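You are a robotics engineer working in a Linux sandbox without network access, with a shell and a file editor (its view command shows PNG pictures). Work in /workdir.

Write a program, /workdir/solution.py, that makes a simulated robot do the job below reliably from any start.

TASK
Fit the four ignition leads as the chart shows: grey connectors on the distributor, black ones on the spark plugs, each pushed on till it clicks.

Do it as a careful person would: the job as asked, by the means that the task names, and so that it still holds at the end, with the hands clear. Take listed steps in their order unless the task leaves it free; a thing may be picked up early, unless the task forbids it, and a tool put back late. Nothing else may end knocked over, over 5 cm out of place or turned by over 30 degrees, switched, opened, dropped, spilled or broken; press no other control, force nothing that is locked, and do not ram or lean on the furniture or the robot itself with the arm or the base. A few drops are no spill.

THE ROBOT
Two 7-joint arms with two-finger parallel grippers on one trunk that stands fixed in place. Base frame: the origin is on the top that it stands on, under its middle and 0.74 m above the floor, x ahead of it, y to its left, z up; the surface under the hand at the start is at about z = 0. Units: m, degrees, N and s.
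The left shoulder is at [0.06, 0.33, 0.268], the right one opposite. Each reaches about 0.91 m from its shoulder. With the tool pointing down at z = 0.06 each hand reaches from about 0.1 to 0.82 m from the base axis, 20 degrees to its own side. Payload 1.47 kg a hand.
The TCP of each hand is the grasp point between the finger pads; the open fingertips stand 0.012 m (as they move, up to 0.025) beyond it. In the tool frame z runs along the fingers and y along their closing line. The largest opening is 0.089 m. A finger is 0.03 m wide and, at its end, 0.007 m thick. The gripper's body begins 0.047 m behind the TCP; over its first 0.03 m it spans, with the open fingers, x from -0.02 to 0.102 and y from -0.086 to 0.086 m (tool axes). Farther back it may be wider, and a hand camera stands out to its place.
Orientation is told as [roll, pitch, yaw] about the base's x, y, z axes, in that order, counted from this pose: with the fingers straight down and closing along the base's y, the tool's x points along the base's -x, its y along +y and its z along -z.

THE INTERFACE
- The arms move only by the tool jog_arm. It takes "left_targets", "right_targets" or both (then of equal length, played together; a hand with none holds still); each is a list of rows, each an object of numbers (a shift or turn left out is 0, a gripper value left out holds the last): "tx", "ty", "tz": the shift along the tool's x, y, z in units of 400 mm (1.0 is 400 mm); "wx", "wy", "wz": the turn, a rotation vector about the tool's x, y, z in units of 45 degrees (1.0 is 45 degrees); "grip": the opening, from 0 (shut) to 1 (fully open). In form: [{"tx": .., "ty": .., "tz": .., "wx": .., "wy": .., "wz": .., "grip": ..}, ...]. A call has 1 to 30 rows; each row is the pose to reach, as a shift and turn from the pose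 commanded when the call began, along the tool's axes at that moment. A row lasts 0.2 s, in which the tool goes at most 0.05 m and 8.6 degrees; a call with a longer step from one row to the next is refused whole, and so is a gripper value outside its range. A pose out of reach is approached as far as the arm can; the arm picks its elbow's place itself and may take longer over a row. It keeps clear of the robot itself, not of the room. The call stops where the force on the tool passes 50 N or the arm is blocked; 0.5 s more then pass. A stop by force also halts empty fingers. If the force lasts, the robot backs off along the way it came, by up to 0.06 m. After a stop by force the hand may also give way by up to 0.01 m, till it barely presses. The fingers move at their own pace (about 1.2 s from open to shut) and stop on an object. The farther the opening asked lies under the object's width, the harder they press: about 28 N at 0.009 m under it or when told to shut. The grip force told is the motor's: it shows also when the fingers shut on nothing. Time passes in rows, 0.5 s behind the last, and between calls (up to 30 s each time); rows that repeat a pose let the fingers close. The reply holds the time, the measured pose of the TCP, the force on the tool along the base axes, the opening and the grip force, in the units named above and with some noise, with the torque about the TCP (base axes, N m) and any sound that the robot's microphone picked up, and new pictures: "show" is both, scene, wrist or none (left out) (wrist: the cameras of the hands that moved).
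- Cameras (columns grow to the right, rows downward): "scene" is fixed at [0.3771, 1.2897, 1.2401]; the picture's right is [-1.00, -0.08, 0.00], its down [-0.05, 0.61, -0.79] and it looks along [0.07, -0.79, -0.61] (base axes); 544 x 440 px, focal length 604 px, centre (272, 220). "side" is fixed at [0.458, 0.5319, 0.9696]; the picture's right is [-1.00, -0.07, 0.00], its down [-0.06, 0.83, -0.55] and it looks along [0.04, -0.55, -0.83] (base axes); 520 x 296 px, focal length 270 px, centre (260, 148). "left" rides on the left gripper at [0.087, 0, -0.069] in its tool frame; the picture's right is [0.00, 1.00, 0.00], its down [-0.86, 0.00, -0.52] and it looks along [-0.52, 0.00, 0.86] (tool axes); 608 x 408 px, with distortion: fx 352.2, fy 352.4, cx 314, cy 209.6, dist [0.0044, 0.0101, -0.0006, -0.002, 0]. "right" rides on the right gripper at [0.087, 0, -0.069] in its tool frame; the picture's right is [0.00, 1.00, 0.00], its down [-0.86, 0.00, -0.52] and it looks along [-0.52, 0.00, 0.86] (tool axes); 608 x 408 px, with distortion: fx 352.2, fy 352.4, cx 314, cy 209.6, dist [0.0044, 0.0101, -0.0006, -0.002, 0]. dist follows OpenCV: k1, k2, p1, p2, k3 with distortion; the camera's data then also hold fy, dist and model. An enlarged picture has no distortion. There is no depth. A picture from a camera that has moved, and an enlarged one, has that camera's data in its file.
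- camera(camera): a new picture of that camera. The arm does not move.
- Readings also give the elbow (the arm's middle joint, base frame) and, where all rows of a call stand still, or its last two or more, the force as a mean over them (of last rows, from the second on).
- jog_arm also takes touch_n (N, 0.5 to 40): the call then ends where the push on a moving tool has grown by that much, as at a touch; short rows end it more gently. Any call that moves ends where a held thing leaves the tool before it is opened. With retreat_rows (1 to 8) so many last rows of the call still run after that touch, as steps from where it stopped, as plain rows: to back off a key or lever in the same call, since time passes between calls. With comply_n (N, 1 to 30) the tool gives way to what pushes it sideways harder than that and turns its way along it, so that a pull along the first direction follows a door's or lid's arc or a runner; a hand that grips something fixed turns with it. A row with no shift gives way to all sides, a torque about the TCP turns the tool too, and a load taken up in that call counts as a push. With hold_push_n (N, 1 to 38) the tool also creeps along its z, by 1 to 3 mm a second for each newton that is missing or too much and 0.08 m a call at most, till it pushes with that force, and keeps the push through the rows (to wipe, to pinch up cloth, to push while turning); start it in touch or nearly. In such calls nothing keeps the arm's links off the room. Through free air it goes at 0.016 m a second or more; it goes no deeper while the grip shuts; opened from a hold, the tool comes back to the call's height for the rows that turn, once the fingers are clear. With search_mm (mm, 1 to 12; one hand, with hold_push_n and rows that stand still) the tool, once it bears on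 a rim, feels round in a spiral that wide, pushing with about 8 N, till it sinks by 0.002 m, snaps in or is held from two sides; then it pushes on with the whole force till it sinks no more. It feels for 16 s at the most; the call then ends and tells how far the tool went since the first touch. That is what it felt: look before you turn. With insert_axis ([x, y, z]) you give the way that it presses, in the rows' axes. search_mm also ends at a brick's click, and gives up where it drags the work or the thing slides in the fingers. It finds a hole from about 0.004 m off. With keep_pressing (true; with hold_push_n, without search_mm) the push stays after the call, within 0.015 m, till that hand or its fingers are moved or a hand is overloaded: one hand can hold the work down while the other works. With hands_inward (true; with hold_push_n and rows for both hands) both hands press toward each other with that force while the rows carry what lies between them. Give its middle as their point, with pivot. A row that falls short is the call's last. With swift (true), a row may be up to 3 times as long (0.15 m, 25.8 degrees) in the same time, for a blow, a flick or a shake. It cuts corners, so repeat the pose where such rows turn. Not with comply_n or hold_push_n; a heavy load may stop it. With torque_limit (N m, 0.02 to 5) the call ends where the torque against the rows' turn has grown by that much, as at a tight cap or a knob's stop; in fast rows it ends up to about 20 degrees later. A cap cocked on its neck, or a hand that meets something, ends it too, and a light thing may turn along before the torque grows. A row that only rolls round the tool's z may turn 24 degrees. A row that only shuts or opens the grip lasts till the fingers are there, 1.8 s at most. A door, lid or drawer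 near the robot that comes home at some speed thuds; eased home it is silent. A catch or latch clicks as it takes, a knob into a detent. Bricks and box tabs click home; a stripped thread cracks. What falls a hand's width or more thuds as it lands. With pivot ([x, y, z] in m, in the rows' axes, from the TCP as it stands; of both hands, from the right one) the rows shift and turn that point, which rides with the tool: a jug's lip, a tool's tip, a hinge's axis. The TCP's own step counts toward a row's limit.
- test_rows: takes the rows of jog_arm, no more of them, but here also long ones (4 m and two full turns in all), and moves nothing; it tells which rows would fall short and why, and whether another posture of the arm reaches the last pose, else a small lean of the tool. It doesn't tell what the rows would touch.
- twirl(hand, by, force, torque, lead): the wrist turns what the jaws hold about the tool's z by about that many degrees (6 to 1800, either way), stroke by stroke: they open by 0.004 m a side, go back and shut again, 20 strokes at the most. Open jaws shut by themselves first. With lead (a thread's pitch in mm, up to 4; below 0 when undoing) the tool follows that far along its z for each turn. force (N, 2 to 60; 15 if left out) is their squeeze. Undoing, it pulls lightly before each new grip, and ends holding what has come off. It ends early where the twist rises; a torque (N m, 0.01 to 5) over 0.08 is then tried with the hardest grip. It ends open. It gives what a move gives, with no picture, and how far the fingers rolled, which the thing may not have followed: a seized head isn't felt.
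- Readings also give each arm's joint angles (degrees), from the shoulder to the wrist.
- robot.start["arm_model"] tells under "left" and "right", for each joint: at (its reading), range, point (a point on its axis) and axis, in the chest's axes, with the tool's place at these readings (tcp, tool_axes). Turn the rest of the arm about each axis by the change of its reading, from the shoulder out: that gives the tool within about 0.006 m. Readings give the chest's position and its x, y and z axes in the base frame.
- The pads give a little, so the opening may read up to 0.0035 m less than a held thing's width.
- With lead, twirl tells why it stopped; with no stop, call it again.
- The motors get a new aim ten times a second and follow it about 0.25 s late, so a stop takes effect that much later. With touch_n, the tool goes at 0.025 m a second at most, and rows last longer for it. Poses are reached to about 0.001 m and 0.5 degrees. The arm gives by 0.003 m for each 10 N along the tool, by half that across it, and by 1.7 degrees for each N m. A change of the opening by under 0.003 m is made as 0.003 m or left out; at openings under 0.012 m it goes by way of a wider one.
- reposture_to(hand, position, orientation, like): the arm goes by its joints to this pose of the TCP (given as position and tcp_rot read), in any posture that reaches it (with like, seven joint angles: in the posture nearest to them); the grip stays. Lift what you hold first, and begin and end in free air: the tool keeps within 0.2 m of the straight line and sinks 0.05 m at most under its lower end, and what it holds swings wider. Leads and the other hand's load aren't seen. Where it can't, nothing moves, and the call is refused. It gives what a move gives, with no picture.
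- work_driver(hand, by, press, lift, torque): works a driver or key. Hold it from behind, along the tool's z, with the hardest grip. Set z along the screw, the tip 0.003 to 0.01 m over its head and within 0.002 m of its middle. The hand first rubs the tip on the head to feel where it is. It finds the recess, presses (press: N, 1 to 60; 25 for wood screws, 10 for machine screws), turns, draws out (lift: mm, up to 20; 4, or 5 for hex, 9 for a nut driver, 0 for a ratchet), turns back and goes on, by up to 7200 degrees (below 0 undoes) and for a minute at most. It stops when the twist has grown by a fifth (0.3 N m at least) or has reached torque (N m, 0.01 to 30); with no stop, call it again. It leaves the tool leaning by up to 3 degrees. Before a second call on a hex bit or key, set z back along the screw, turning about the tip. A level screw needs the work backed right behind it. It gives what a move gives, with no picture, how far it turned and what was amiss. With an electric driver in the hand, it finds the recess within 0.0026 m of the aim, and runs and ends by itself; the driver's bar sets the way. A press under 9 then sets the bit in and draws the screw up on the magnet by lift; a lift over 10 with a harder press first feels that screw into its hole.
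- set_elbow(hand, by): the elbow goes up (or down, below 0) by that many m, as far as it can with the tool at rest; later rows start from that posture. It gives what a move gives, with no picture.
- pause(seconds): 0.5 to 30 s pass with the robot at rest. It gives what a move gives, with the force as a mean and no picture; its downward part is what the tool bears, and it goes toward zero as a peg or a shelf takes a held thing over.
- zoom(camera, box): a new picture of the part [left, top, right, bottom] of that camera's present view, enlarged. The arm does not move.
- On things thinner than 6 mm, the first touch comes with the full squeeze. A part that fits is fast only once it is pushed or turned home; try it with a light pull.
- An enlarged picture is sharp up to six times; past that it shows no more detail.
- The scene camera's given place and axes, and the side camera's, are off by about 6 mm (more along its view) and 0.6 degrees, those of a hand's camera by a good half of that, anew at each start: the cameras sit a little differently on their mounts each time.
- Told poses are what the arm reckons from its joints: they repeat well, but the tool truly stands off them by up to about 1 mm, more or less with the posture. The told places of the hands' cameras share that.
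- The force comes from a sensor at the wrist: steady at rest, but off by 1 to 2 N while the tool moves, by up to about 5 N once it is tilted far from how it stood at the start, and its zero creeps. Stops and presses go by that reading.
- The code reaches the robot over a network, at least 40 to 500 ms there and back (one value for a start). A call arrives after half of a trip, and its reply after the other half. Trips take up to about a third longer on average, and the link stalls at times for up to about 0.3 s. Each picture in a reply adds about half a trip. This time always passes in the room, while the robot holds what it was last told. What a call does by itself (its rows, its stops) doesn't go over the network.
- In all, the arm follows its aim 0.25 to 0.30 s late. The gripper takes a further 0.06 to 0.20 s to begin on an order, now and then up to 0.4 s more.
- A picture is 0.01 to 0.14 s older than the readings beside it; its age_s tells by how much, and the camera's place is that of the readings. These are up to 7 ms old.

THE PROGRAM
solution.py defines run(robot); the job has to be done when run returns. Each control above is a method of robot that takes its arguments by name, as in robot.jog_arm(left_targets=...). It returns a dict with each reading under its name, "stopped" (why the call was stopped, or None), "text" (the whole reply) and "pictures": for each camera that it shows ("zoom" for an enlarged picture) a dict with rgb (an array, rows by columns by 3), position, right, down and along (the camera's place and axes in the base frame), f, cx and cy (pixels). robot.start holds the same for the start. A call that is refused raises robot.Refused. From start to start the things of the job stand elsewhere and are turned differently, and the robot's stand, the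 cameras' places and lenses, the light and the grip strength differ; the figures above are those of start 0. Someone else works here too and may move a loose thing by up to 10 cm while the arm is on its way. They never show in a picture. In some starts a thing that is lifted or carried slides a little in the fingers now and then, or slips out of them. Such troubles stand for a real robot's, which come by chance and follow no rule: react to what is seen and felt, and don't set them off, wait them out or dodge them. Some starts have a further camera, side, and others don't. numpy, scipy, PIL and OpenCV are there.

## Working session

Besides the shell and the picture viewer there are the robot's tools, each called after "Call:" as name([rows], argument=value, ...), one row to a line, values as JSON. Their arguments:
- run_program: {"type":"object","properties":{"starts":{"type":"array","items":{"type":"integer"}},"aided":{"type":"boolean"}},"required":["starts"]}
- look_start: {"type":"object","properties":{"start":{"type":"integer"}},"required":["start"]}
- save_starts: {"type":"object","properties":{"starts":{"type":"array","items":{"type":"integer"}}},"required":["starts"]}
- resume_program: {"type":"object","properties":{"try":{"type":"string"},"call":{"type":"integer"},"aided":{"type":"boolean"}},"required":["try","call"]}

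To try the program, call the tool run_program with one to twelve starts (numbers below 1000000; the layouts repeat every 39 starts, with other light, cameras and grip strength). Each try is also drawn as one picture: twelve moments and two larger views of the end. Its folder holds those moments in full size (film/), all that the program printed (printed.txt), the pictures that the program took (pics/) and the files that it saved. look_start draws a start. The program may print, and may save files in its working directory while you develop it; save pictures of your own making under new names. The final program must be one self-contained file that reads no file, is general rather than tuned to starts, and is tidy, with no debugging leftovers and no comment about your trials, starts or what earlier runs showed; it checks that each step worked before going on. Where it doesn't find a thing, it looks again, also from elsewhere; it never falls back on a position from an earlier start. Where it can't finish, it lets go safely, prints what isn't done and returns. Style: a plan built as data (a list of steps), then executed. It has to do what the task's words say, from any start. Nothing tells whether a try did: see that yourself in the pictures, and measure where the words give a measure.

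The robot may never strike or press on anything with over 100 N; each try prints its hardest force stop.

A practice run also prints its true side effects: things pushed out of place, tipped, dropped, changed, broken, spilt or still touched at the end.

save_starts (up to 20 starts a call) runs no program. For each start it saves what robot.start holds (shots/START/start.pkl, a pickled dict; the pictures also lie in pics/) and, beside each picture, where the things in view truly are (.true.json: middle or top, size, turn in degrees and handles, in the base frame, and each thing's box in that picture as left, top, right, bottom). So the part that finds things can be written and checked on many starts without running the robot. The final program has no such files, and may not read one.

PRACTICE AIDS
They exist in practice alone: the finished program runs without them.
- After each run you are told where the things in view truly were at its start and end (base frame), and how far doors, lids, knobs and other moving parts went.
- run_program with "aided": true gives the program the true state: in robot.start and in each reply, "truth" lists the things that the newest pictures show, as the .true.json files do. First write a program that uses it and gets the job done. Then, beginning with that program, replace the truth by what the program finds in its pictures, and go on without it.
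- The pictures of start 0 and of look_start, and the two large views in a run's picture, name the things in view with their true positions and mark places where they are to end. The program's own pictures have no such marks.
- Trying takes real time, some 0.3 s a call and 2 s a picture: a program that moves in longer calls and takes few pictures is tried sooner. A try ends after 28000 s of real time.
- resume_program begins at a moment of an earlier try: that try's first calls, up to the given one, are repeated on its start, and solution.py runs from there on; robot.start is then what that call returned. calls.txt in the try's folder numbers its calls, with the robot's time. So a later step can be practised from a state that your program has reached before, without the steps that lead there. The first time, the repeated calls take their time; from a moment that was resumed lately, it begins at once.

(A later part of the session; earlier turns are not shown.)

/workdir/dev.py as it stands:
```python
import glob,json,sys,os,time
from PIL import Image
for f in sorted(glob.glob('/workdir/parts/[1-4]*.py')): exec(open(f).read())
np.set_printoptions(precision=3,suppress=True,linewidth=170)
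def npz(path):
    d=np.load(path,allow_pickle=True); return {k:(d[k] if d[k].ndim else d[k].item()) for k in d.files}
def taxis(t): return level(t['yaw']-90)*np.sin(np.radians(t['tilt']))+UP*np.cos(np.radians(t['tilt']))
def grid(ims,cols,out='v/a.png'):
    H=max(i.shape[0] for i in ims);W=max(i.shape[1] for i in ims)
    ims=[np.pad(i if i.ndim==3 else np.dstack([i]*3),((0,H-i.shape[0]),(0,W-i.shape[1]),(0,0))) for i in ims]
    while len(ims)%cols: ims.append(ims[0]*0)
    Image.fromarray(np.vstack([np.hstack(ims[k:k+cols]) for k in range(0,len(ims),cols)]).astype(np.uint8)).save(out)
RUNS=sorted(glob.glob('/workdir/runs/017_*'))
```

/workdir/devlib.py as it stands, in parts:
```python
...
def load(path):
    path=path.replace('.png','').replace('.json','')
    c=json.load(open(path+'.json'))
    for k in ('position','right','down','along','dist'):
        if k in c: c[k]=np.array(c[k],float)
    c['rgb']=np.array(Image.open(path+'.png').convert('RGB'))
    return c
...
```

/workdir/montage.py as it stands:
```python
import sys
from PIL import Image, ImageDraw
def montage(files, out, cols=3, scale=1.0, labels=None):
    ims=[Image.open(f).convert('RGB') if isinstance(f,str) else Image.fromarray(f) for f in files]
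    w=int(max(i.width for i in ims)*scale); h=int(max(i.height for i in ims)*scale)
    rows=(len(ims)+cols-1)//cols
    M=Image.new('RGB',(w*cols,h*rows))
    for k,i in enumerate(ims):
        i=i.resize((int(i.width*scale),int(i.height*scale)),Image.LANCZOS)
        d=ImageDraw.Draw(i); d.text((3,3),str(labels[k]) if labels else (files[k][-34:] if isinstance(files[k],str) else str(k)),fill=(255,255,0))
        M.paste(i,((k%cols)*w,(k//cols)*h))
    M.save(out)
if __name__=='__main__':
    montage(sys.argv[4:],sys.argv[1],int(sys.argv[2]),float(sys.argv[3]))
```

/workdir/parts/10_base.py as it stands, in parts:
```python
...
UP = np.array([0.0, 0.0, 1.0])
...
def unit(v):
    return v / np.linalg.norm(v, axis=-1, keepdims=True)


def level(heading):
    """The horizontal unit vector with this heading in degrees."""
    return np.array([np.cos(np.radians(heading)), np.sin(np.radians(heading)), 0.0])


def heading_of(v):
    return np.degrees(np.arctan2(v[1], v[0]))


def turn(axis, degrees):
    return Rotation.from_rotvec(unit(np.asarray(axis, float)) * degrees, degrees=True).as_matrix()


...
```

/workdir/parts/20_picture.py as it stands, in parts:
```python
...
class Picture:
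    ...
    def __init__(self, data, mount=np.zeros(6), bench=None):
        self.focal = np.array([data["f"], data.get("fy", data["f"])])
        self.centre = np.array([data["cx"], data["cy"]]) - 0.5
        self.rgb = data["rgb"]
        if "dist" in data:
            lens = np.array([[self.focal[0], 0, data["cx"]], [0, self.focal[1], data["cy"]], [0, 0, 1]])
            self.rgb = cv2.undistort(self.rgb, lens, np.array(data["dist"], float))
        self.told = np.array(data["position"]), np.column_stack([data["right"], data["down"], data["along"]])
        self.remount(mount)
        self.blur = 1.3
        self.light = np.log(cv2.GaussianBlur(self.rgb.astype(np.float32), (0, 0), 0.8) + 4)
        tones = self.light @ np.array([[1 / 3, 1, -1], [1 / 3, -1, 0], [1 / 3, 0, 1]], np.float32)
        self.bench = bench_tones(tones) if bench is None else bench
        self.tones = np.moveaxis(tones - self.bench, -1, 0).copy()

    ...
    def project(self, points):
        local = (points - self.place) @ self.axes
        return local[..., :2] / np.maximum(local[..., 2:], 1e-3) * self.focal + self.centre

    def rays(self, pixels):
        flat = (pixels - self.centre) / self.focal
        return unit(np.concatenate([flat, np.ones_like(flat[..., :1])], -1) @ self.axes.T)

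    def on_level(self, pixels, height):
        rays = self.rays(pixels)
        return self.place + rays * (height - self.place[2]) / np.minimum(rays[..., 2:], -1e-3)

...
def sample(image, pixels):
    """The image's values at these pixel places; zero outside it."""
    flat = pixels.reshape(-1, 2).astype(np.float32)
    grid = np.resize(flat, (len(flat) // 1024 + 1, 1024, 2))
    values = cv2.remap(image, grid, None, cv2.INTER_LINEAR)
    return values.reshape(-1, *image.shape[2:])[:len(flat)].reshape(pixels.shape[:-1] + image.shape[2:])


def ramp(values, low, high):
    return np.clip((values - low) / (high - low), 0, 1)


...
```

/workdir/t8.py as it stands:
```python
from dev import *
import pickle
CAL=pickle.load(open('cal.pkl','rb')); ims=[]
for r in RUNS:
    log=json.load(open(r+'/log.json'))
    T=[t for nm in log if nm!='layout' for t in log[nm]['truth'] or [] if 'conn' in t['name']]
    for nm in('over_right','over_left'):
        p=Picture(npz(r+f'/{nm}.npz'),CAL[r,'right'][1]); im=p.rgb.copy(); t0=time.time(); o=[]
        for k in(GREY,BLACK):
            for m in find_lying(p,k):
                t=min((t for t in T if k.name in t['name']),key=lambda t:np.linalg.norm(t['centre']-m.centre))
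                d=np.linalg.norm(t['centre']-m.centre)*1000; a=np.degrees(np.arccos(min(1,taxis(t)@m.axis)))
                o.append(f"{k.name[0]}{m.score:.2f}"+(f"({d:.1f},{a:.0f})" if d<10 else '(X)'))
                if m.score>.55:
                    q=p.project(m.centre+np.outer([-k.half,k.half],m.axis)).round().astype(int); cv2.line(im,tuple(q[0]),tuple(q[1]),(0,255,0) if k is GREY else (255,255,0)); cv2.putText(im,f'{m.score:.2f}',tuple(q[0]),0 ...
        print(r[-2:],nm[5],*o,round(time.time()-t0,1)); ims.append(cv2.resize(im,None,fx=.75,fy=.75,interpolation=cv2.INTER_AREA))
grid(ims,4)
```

View /workdir/v/a.png

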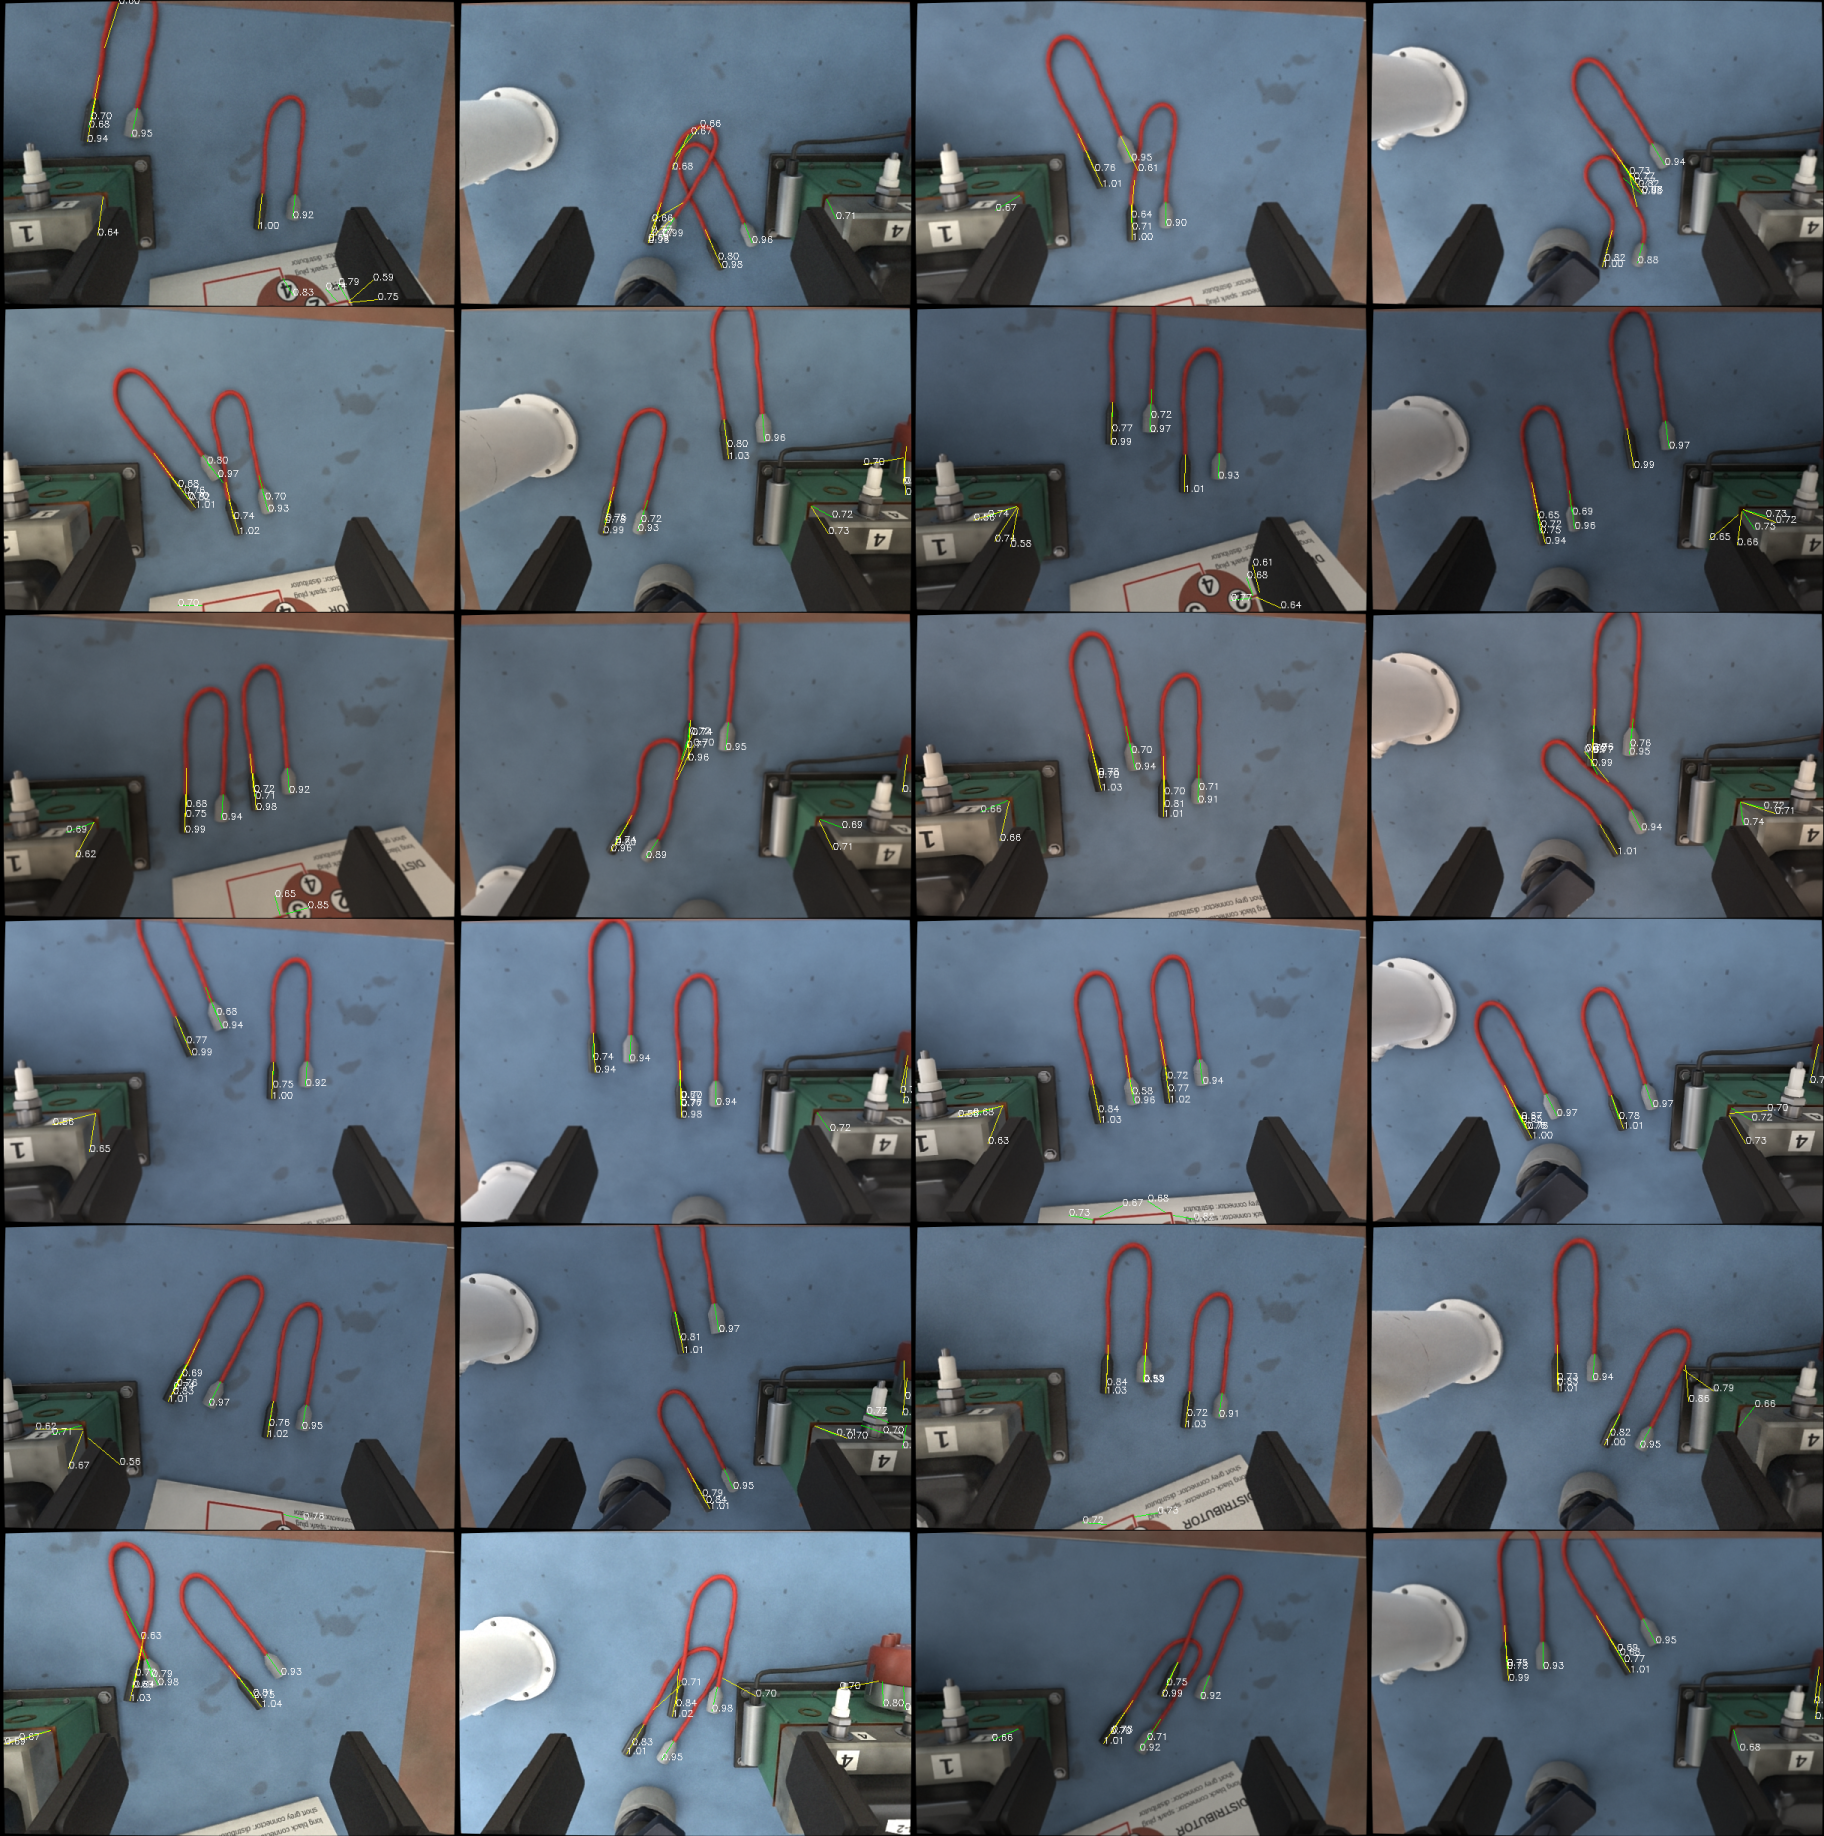

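```bash
cd /workdir
cat > parts/40_connector.py <<'EOF'


# ---------------------------------------------------------------- the connectors

Kind = namedtuple("Kind", "name radius half shoulder brightness")
Connector = namedtuple("Connector", "kind centre axis score")  # the axis points from the mouth to the cable
GREY = Kind("grey", 0.010, 0.020, 0.008, (-0.85, -0.5, 0.5, 0.9))
BLACK = Kind("black", 0.009, 0.030, 0.018, (-9.0, -8.0, -0.35, -0.1))
CABLE_RADIUS = 0.0035
GOOD_MATCH = 0.62


def redness(picture):
    return ramp(picture.tones[1], 0.55, 0.95)


def likeness(picture, kind):
    """How much each pixel looks like this kind of connector."""
    bright, warm, blue = picture.tones
    return (ramp(-np.hypot(warm - 0.2, blue + 0.38), -0.3, -0.16)
            * ramp(bright, *kind.brightness[:2]) * (1 - ramp(bright, *kind.brightness[2:])))


class Matcher:
    """Scores guesses of a connector's centre and axis against pictures.

    Model points are given along the axis, sideways in the picture, towards the camera, and towards
    that side of the mouth's rim which stands out against the background.
    """

    def __init__(self, kind, pictures, held=False):
        self.kind, self.held = kind, held
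        self.views = [(picture, likeness(picture, kind), redness(picture)) for picture in pictures]
        half, radius = kind.half, kind.radius

        def girth(s):
            return np.interp(s, [kind.shoulder, half], [radius, 0.004])

        self.body = np.array([(s, 0.5 * side * girth(s), 0.8 * girth(s), 0)
                              for s in np.linspace(0.004 - half, half - 0.004, 7) for side in (-1, 0, 1)])
        self.cable = np.array([(half + s, 0.0015 * side, 0, 0) for s in (0.002, 0.004, 0.008, 0.012) for side in (-1, 1)])
        self.beside = np.array([(half + s, 0.007 * side, 0, 0) for s in (0.001, 0.005) for side in (-1, 1)])
        # Each outline point comes with the way that leads out of the connector there.
        outline = [((-half, radius * np.cos(a), 0, radius * np.sin(a)), (-1, np.cos(a), 0, np.sin(a)))
                   for a in np.radians(np.linspace(45, 135, 7))]
        outline += [((half, CABLE_RADIUS * np.cos(a), CABLE_RADIUS * np.sin(a), 0), (1, -0.5 * np.cos(a), -1, 0))
                    for a in np.radians([60, 80, 100, 120])]
        if not held:
            outline += [((s, side * girth(s), 0, 0), (0.4 * (s > kind.shoulder), side, 0, 0))
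                        for s in np.linspace(0.002 - half, half - 0.003, 9) for side in (-1, 1)]
            outline += [((half + s, side * CABLE_RADIUS, 0, 0), (0, side, 0, 0)) for s in (0.003, 0.007) for side in (-1, 1)]
        self.outline, self.outward = np.array(outline).transpose(1, 0, 2)

    @staticmethod
    def placer(picture, centres, axes):
        sight = unit(picture.place - centres)
        sideways = unit(np.cross(axes, sight))
        facing = np.cross(sideways, axes)
        bases = np.stack([axes, sideways, facing, facing * np.sign(np.sum(axes * sight, -1, keepdims=True))], 1)
        return lambda points: picture.project(centres[:, None] + points @ bases)

    def rough(self, centres, axes):
        """Whether the body has its colour and the red cable comes out of its end."""
        total = 1
        for picture, like, red in self.views:
            place = self.placer(picture, centres, axes)
            total = total * sample(like, place(self.body[1::3])).mean(1) * sample(red, place(self.cable[::3])).mean(1)
        return total

    def fine(self, centres, axes):
        """The same, and whether the cable is thin and the outline stands out; near 1 for a good match."""
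        total = 1
        for picture, like, red in self.views:
            place = self.placer(picture, centres, axes)
            edge = place(self.outline)
            across = 1.3 * unit(place(self.outline + 0.001 * self.outward) - edge + 1e-9)
            step = np.linalg.norm(sample(picture.light, edge - across) - sample(picture.light, edge + across), axis=-1)
            terms = np.array([sample(like, place(self.body)), sample(red, place(self.cable)),
                              1 - sample(red, place(self.beside)) * (not self.held)], object)
            total = total * 1.4 * np.mean(step / (step + 0.25), 1) * np.prod([0.15 + 0.85 * term.mean(1) for term in terms], 0)
        return total ** (1 / len(self.views))

    def refine(self, centre, axis, shifts, swings, cost):
        """Climbs to the best match nearby, shifting and swinging only along the given vectors."""
        chance = np.random.default_rng(0)
        for size in 0.78 ** np.arange(14):
            centres = centre + size * chance.normal(size=(200, len(shifts))) @ shifts
            axes = unit(axis + np.cross(size * chance.normal(size=(200, len(swings))) @ swings, axis))
            best = np.argsort(cost(centres, axes) - self.fine(centres, axes))[:8]
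            centre, axis = centres[best].mean(0), unit(axes[best].mean(0))
        return Connector(self.kind, centre, axis, float(self.fine(centre[None], axis[None])[0] - cost(centre, axis)))

    def search(self, exits, axes, shifts, swings, cost, count):
        """Tries each axis at each place where the cable may come out; gives the distinct good matches, best first."""
        if not len(exits):
            return []
        centres = (exits[:, None] - axes * (self.kind.half + 0.001)).reshape(-1, 3)
        axes = np.tile(axes, (len(exits), 1))
        likely = np.argsort(-self.rough(centres, axes))[:8000]
        centres, axes, found = centres[likely], axes[likely], []
        scores = self.fine(centres, axes) - cost(centres, axes)
        while len(found) < count and scores.max() > 0.25:
            best = np.argmax(scores)
            found.append(self.refine(centres[best], axes[best], shifts, swings, cost))
            scores[np.linalg.norm(centres - centres[best], axis=1) < 0.012] = 0
        return distinct([match for match in found if match.score > GOOD_MATCH])


def distinct(matches):
    matches = sorted(matches, key=lambda match: -match.score)
    return [match for rank, match in enumerate(matches)
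            if all(np.linalg.norm(match.centre - other.centre) > 0.016 for other in matches[:rank])]


def no_cost(centres, axes):
    return 0


def cable_ends(picture, kind, stride):
    """Red pixels next to the colour of this kind of connector."""
    near = cv2.dilate(cv2.blur(likeness(picture, kind), (3, 3)), np.ones((9, 9)))
    return np.argwhere((redness(picture) * near)[::stride, ::stride] > 0.4)[:, ::-1] * float(stride)


def find_lying(picture, kind):
    """The connectors of this kind that the picture shows lying on the bench."""
    exits = picture.on_level(cable_ends(picture, kind, 2), kind.radius)
    return Matcher(kind, [picture]).search(exits, np.array([level(heading) for heading in range(0, 360, 10)]),
                                           0.002 * np.eye(3)[:2], 0.08 * UP[None], no_cost, 8)


def find_in_space(pictures, kind, near, reach, lowest=0.0):
    """The connectors of this kind within `reach` of a place, from two or more pictures."""
    first = pictures[0]
    depths = np.linalg.norm(near - first.place) + np.arange(-reach, reach, 0.004)
    exits = (first.place + first.rays(cable_ends(first, kind, 3))[:, None] * depths[:, None]).reshape(-1, 3)
    exits = exits[(np.linalg.norm(exits - near, axis=1) < reach) & (exits[:, 2] > lowest)]
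    for picture in pictures[1:]:
        ends = np.zeros(picture.rgb.shape[:2], np.float32)
        ends[tuple(cable_ends(picture, kind, 1).astype(int).T[::-1])] = 1
        exits = exits[sample(ends, picture.project(exits)) > 0.5]
    heights = np.linspace(-0.997, 0.997, 300)
    axes = np.array([np.sqrt(1 - z * z) * level(137.5 * index) + z * UP for index, z in enumerate(heights)])
    return Matcher(kind, pictures).search(exits[::len(exits) // 1500 + 1], axes, 0.003 * np.eye(3), 0.12 * np.eye(3), no_cost, 5)


def find_held(picture, expected, tool):
    """Where a connector sits between the fingers now; it can only have slid or swung in their plane."""
    def cost(centres, axes):
        return 0.03 * np.log1p(np.sum((centres - expected.centre) ** 2, -1) / 0.003 ** 2) + 0.2 * (1 - axes @ expected.axis)

    matcher = Matcher(expected.kind, [picture], held=True)
    sight = unit(expected.centre - picture.place)
    across, pivot = np.cross(sight, tool[:, 1]), tool[:, 1]
    offsets, swings = (grid.reshape(-1, 1) for grid in np.meshgrid(np.arange(-0.015, 0.015, 0.0004), np.arange(-45, 45, 1.0)))
    centres = expected.centre + offsets * across
    axes = Rotation.from_rotvec(swings * pivot, degrees=True).apply(expected.axis)
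    best = np.argmax(matcher.fine(centres, axes) - cost(centres, axes))
    return matcher.refine(centres[best], axes[best], 0.0005 * across[None], 0.02 * pivot[None], cost)


def trace_cable(picture, connector, length):
    """Points, 5 mm apart, along the cable that leaves a lying connector."""
    red, heading = redness(picture), heading_of(connector.axis)
    points = [(connector.centre + connector.axis * connector.kind.half) * [1, 1, 0] + CABLE_RADIUS * UP]
    ahead = np.array([(s, side, 0) for s in (0.005, 0.01, 0.015) for side in (-0.002, 0, 0.002)])
    for _ in range(int(length / 0.005)):
        bends = np.arange(-30, 31, 3)
        scores = [sample(red, picture.project(points[-1] + ahead @ turn(UP, heading + bend).T)).mean() - abs(bend) / 400
                  for bend in bends]
        if max(scores) < 0.4:
            break
        heading += bends[np.argmax(scores)]
        points.append(points[-1] + 0.005 * level(heading))
    return np.array(points)


def clutter(picture):
    """How unlike the bare bench each pixel is."""
    bright, warm, blue = picture.tones
    return np.maximum(ramp(np.hypot(warm, blue), 0.24, 0.34), ramp(-bright, 0.8, 1.0))
EOF
python - <<'EOF'
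s=open('/workdir/parts/40_connector.py').read()
s=s.replace('''            terms = np.array([sample(like, place(self.body)), sample(red, place(self.cable)),
                              1 - sample(red, place(self.beside)) * (not self.held)], object)
''','''            terms = [sample(like, place(self.body)), sample(red, place(self.cable)),
                     1 - sample(red, place(self.beside)) * (not self.held)]
''')
open('/workdir/parts/40_connector.py','w').write(s)
s=open('/workdir/parts/20_picture.py').read()
s=s.replace('''        self.blur = 1.3
''','')
open('/workdir/parts/20_picture.py','w').write(s)
s=open('/workdir/t8.py').read()
s=s.replace("CAL=pickle","import dev; dev.GOOD_MATCH=.4\nCAL=pickle").replace("im=p.rgb.copy();","im=p.rgb.copy(); im[clutter(p)>.5]//=3;").replace("                if m.score>.55:","                if m.score>.62:\n                    for q in p.project(trace_cable(p,m,.16)).round().astype(int): cv2.circle(im,tuple(q),1,(0,255,0) if k is GREY else (255,255,0))")
open('/workdir/t8.py','w').write(s)
EOF
python t8.py
```

```text
39 r g0.91(0.4,0) g0.86(1.1,1) g0.41(X) b1.03(0.7,1) b0.89(1.0,1) b0.40(X) 0.6
39 l g0.99(1.4,2) g0.94(0.5,2) g0.52(X) b0.99(1.2,1) b0.94(0.8,1) 0.6
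40 r g0.93(1.2,1) g0.82(1.7,1) g0.42(X) b1.03(1.2,0) b1.03(1.5,0) b0.51(X) 0.6
40 l g0.88(0.8,1) g0.79(2.7,2) g0.45(X) b1.04(2.1,0) b0.56(X) b0.55(1.4,2) b0.44(X) 0.6
41 r g0.96(1.9,0) g0.88(2.0,0) b1.05(2.1,0) b1.03(1.2,0) b0.41(X) b0.41(X) 0.7
41 l g0.94(1.5,0) g0.88(2.0,2) g0.55(X) g0.54(X) g0.49(X) b1.06(1.7,1) b1.01(1.8,1) 0.6
42 r g0.95(1.0,0) g0.88(0.8,2) g0.54(X) g0.46(X) b1.02(1.2,0) b0.99(2.0,0) 0.4
42 l g0.95(2.2,0) g0.92(2.5,2) g0.52(X) g0.52(X) b0.97(2.5,1) b0.92(1.1,2) b0.43(X) 0.6
43 r g0.88(1.5,1) g0.86(1.0,1) g0.43(X) g0.42(X) g0.42(X) b0.99(0.7,0) b0.97(1.7,0) b0.50(X) b0.48(X) 0.6
43 l g0.91(1.2,2) g0.80(0.8,1) g0.54(X) g0.49(X) g0.46(X) b0.95(0.8,0) b0.91(0.7,1) 0.6
44 r g0.89(0.7,1) g0.84(1.5,1) g0.41(X) b1.06(1.1,0) b1.06(1.3,0) b0.42(X) 0.6
44 l g0.91(2.2,1) g0.89(1.7,0) g0.52(X) b1.04(1.1,1) b0.98(1.7,1) 0.6
45 r g0.90(2.5,2) g0.85(1.9,1) g0.56(X) g0.49(X) b1.01(1.0,0) b0.98(1.6,0) 0.4
45 l g0.92(0.2,2) g0.90(1.3,2) g0.51(X) g0.50(X) g0.46(X) b0.97(0.6,0) b0.89(0.9,0) b0.42(X) 0.6
46 r g0.94(0.3,1) g0.89(1.3,2) g0.49(X) g0.44(X) g0.42(X) b1.06(0.4,0) b1.06(1.2,0) 0.6
46 l g0.95(0.2,2) g0.95(0.9,1) g0.56(X) g0.52(X) b1.03(0.5,0) b1.01(1.8,1) b0.54(X) 0.6
47 r g0.95(1.4,0) g0.91(1.3,0) g0.52(X) g0.51(X) b1.05(1.2,0) b1.03(1.1,0) 0.6
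47 l g0.96(1.5,0) g0.92(1.7,2) g0.58(X) g0.43(X) g0.41(X) b1.05(1.4,0) b1.01(1.3,0) b0.54(X) b0.47(X) 0.6
48 r g0.92(0.9,0) g0.83(0.6,1) b1.06(1.2,0) b1.06(1.3,0) 0.5
48 l g0.92(1.8,0) g0.90(1.3,2) g0.64(X) g0.43(X) g0.40(X) b1.03(1.5,0) b1.00(0.9,0) b0.61(X) 0.7
49 r g0.88(1.4,0) g0.73(2.9,179) b1.09(1.9,0) b0.85(2.8,170) b0.41(X) 0.6
49 l g0.96(1.1,3) g0.93(1.4,0) g0.64(X) b1.04(1.6,2) b1.04(1.7,0) b0.54(X) b0.44(X) 0.7
50 r g0.86(1.0,0) g0.85(1.5,1) g0.41(X) b1.03(1.3,0) b0.99(1.6,2) b0.51(X) b0.44(X) 0.7
50 l g0.91(1.6,1) g0.88(1.9,2) g0.50(X) g0.45(X) b1.02(1.7,0) b1.00(1.1,0) b0.56(X) 0.7
```

View /workdir/v/a.png

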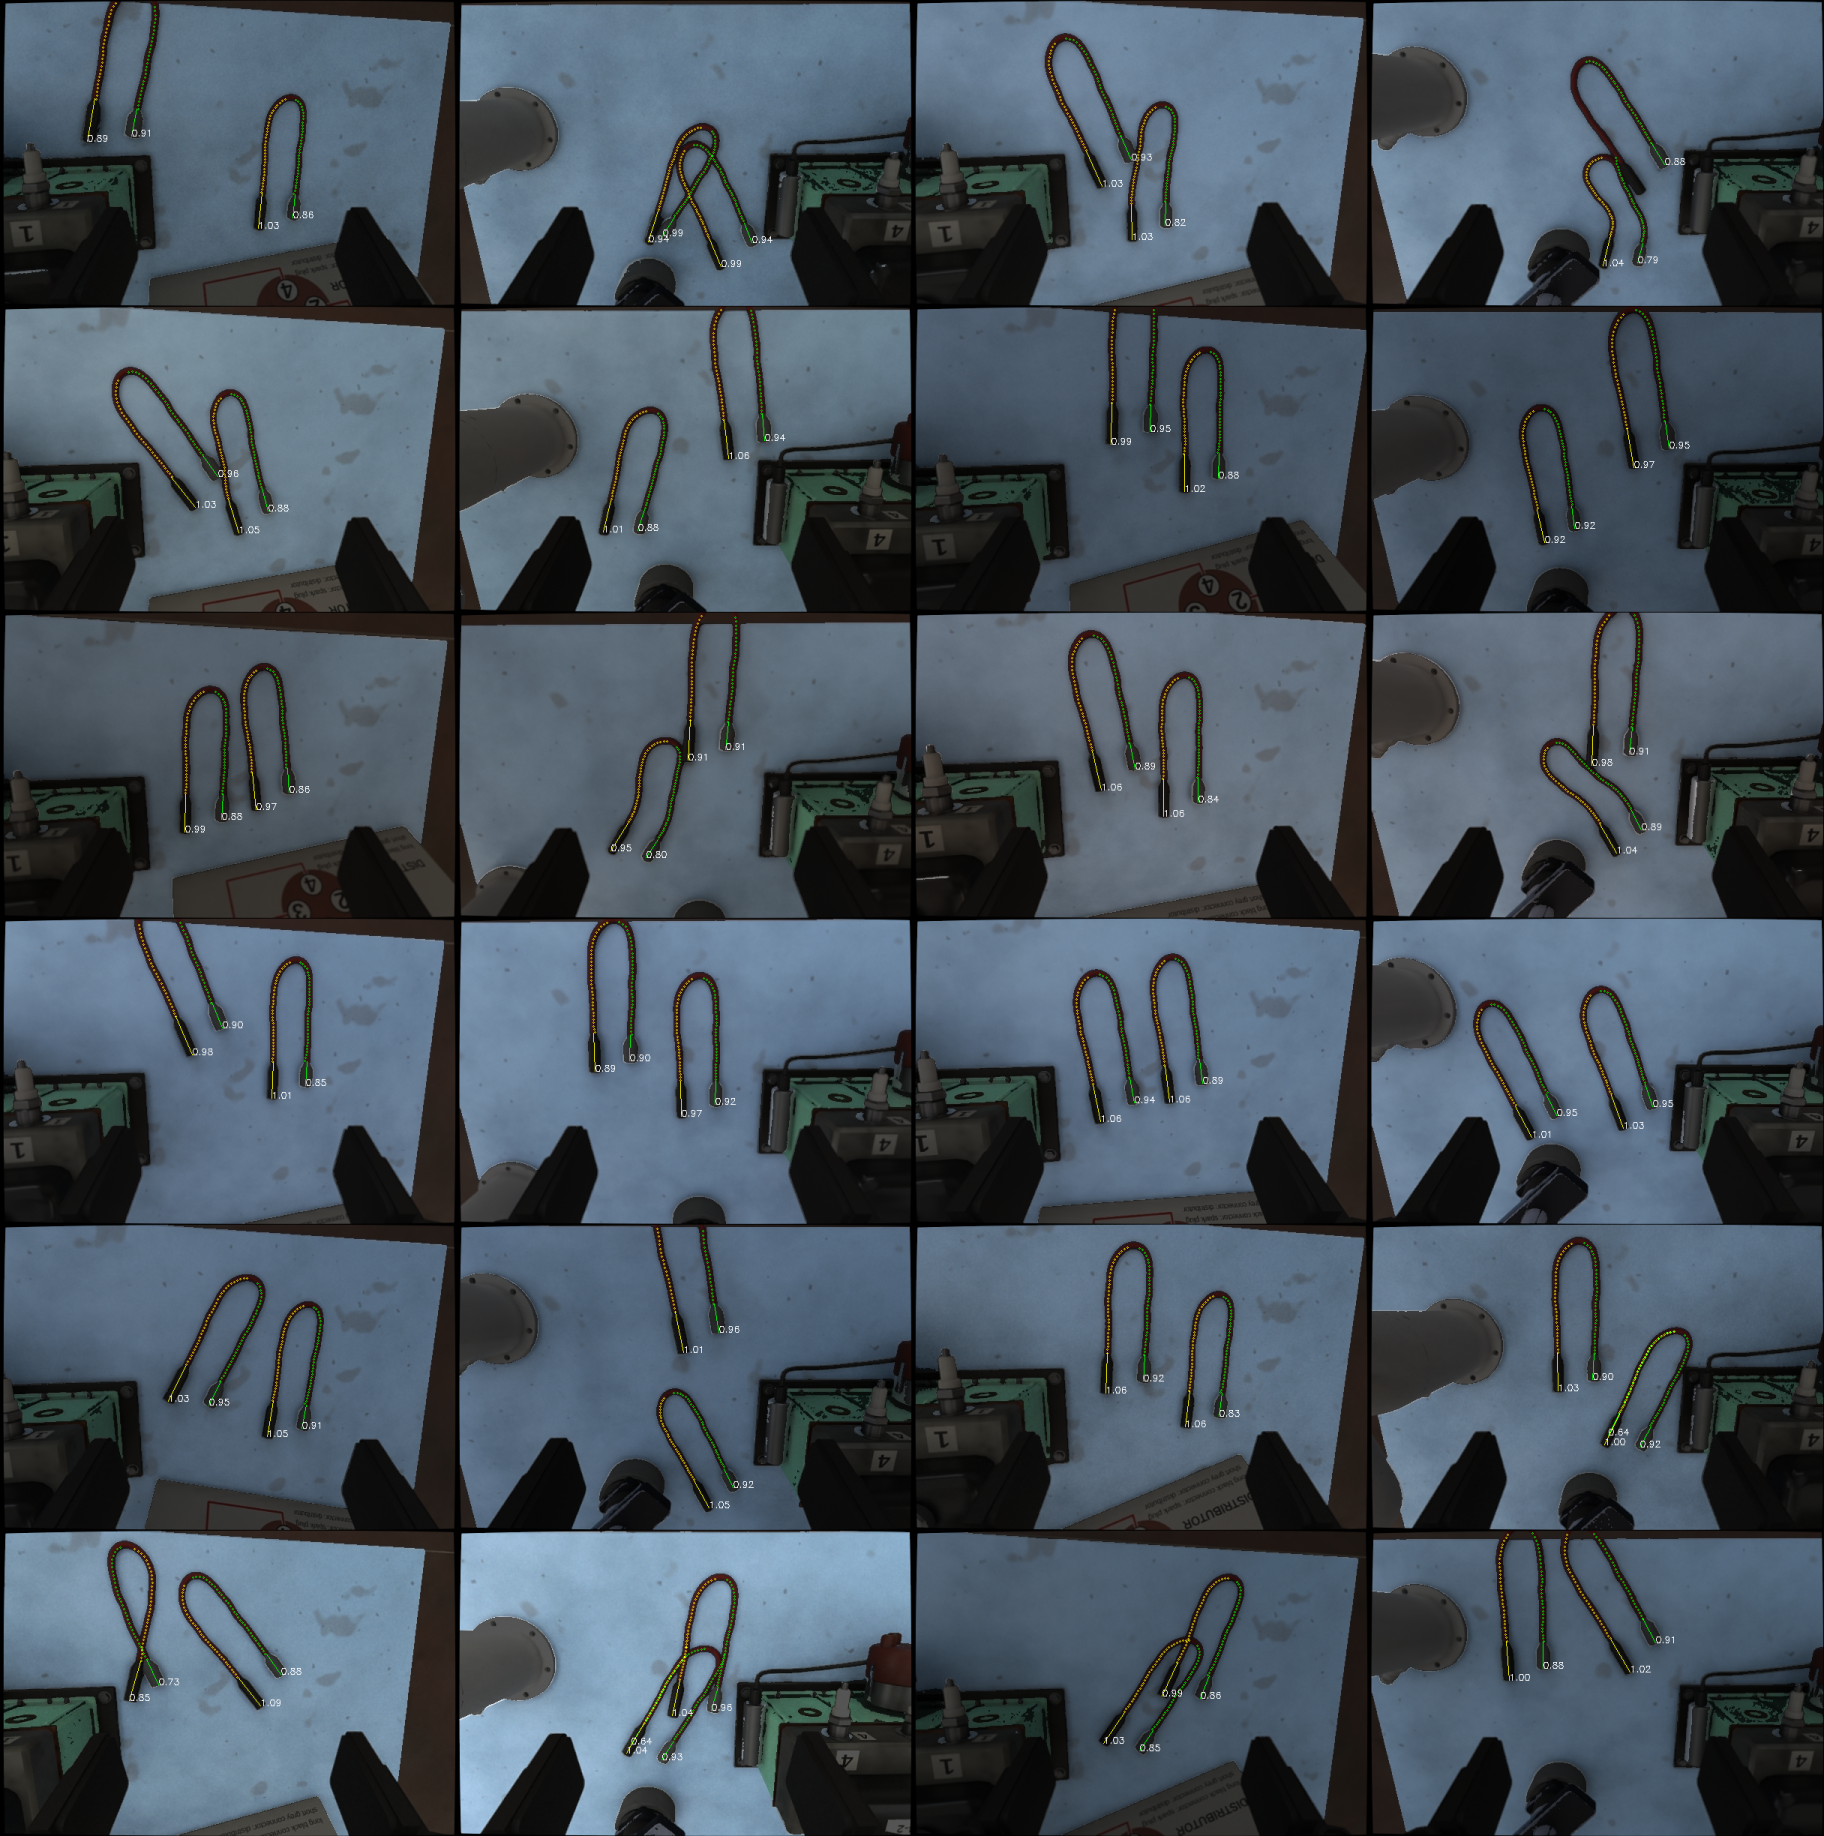

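```bash
cd /workdir && wc -l parts/* && cat parts/20_picture.py && cat mk.sh pr.sh sh.sh && python -c "
import pickle;s=pickle.load(open('shots/0/start.pkl','rb'));print([k for k in s]);print(s['arm_model']['right'])"; grep -n "test_rows" -A6 e[0-9]*.py | head -40
```

```text
  127 parts/10_base.py
   65 parts/20_picture.py
  147 parts/30_engine.py
  181 parts/40_connector.py
  520 total


# ---------------------------------------------------------------- pictures

class Picture:
    """A picture freed of distortion, with its camera's place and axes (right, down, along)."""

    def __init__(self, data, mount=np.zeros(6), bench=None):
        self.focal = np.array([data["f"], data.get("fy", data["f"])])
        self.centre = np.array([data["cx"], data["cy"]]) - 0.5
        self.rgb = data["rgb"]
        if "dist" in data:
            lens = np.array([[self.focal[0], 0, data["cx"]], [0, self.focal[1], data["cy"]], [0, 0, 1]])
            self.rgb = cv2.undistort(self.rgb, lens, np.array(data["dist"], float))
        self.told = np.array(data["position"]), np.column_stack([data["right"], data["down"], data["along"]])
        self.remount(mount)
        self.light = np.log(cv2.GaussianBlur(self.rgb.astype(np.float32), (0, 0), 0.8) + 4)
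        tones = self.light @ np.array([[1 / 3, 1, -1], [1 / 3, -1, 0], [1 / 3, 0, 1]], np.float32)
        self.bench = bench_tones(tones) if bench is None else bench
        self.tones = np.moveaxis(tones - self.bench, -1, 0).copy()

    def remount(self, mount):
        """Corrects the told camera by a shift (m) and a turn (rad) in its own axes."""
        place, axes = self.told
        self.place = place + axes @ mount[:3]
        self.axes = axes @ Rotation.from_rotvec(mount[3:]).as_matrix()

    def depth(self, points):
        return (points - self.place) @ self.axes[:, 2]

    def project(self, points):
        local = (points - self.place) @ self.axes
        return local[..., :2] / np.maximum(local[..., 2:], 1e-3) * self.focal + self.centre

    def rays(self, pixels):
        flat = (pixels - self.centre) / self.focal
        return unit(np.concatenate([flat, np.ones_like(flat[..., :1])], -1) @ self.axes.T)

    def on_level(self, pixels, height):
        rays = self.rays(pixels)
        return self.place + rays * (height - self.place[2]) / np.minimum(rays[..., 2:], -1e-3)

    def shows(self, pixels, margin=2):
        return np.all((pixels > margin) & (pixels < np.array(self.rgb.shape[1::-1]) - 1 - margin), axis=-1)


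def sample(image, pixels):
    """The image's values at these pixel places; zero outside it."""
    flat = pixels.reshape(-1, 2).astype(np.float32)
    grid = np.resize(flat, (len(flat) // 1024 + 1, 1024, 2))
    values = cv2.remap(image, grid, None, cv2.INTER_LINEAR)
    return values.reshape(-1, *image.shape[2:])[:len(flat)].reshape(pixels.shape[:-1] + image.shape[2:])


def ramp(values, low, high):
    return np.clip((values - low) / (high - low), 0, 1)


def bench_tones(tones):
    """The bench's brightness, red less green and blue less red: it is the picture's large dull-blue area."""
    tones = tones[tones[..., 0] > 3.6]
    counts, warm, blue = np.histogram2d(tones[:, 1], tones[:, 2], (20, 28), ((-0.4, 0), (0.04, 0.6)))
    row, column = np.unravel_index(np.argmax(cv2.GaussianBlur(counts, (0, 0), 1)), counts.shape)
    near = tones[np.hypot(tones[:, 1] - warm[row] - 0.01, tones[:, 2] - blue[column] - 0.01) < 0.08]
    return np.median(near, 0) if len(near) else np.array([4.7, -0.18, 0.33], np.float32)
#!/bin/bash
cat xlib.py $1 > solution.py
#!/bin/bash
cut -c1-${1:-200} $(ls -d runs/* | tail -1)/printed.txt
#!/bin/bash
d=$(ls -d runs/* | tail -1); python3 montage.py v/a.png ${1:-4} ${2:-0.7} $(ls $d/pics/*.png | grep -v -e /000_ | grep -E "${3:-right|zoom}")
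['stopped', 'text', 'clock', 'left_position', 'left_tcp_rot', 'left_wrist_force', 'left_wrist_torque', 'left_gripper_width', 'left_grip_force', 'left_joint angles', 'left_elbow', 'right_position', 'right_tcp_rot', 'right_wrist_force', 'right_wrist_torque', 'right_gripper_width', 'right_grip_force', 'right_joint angles', 'right_elbow', 'chest position', 'chest axes', 'pictures', 'arm_model']
{'at': [67.39, -39.29, -25.78, 115.21, -16.3, 100.7, -136.16], 'range': [[-175.0, 175.0], [-116.0, 118.0], [-175.0, 175.0], [-3.0, 181.0], [-175.0, 175.0], [-95.0, 178.0], [-175.0, 175.0]], 'point': [[0.06, -0.33, 0.0], [0.06, -0.33, 0.0], [-0.0113, -0.5013, 0.2268], [0.0238, -0.4763, 0.2567], [0.2718, -0.2687, 0.3936], [0.2718, -0.2687, 0.3936], [0.3267, -0.2161, 0.2967]], 'axis': [[0.0, 0.0, 1.0], [-0.9232, 0.3844, 0.0], [-0.2434, -0.5846, 0.7739], [-0.7019, 0.6569, 0.2754], [0.7093, 0.6799, 0.1862], [-0.6919, 0.722, -0.0004], [0.0007, 0.0001, -1.0]], 'slides': [False, False, False, False, False, False, False], 'tcp': [0.3268, -0.2161, 0.1469], 'tool_axes': [[-1.0, 0.0009, -0.0007], [0.0009, 1.0, 0.0001], [0.0007, 0.0001, -1.0]]}
```

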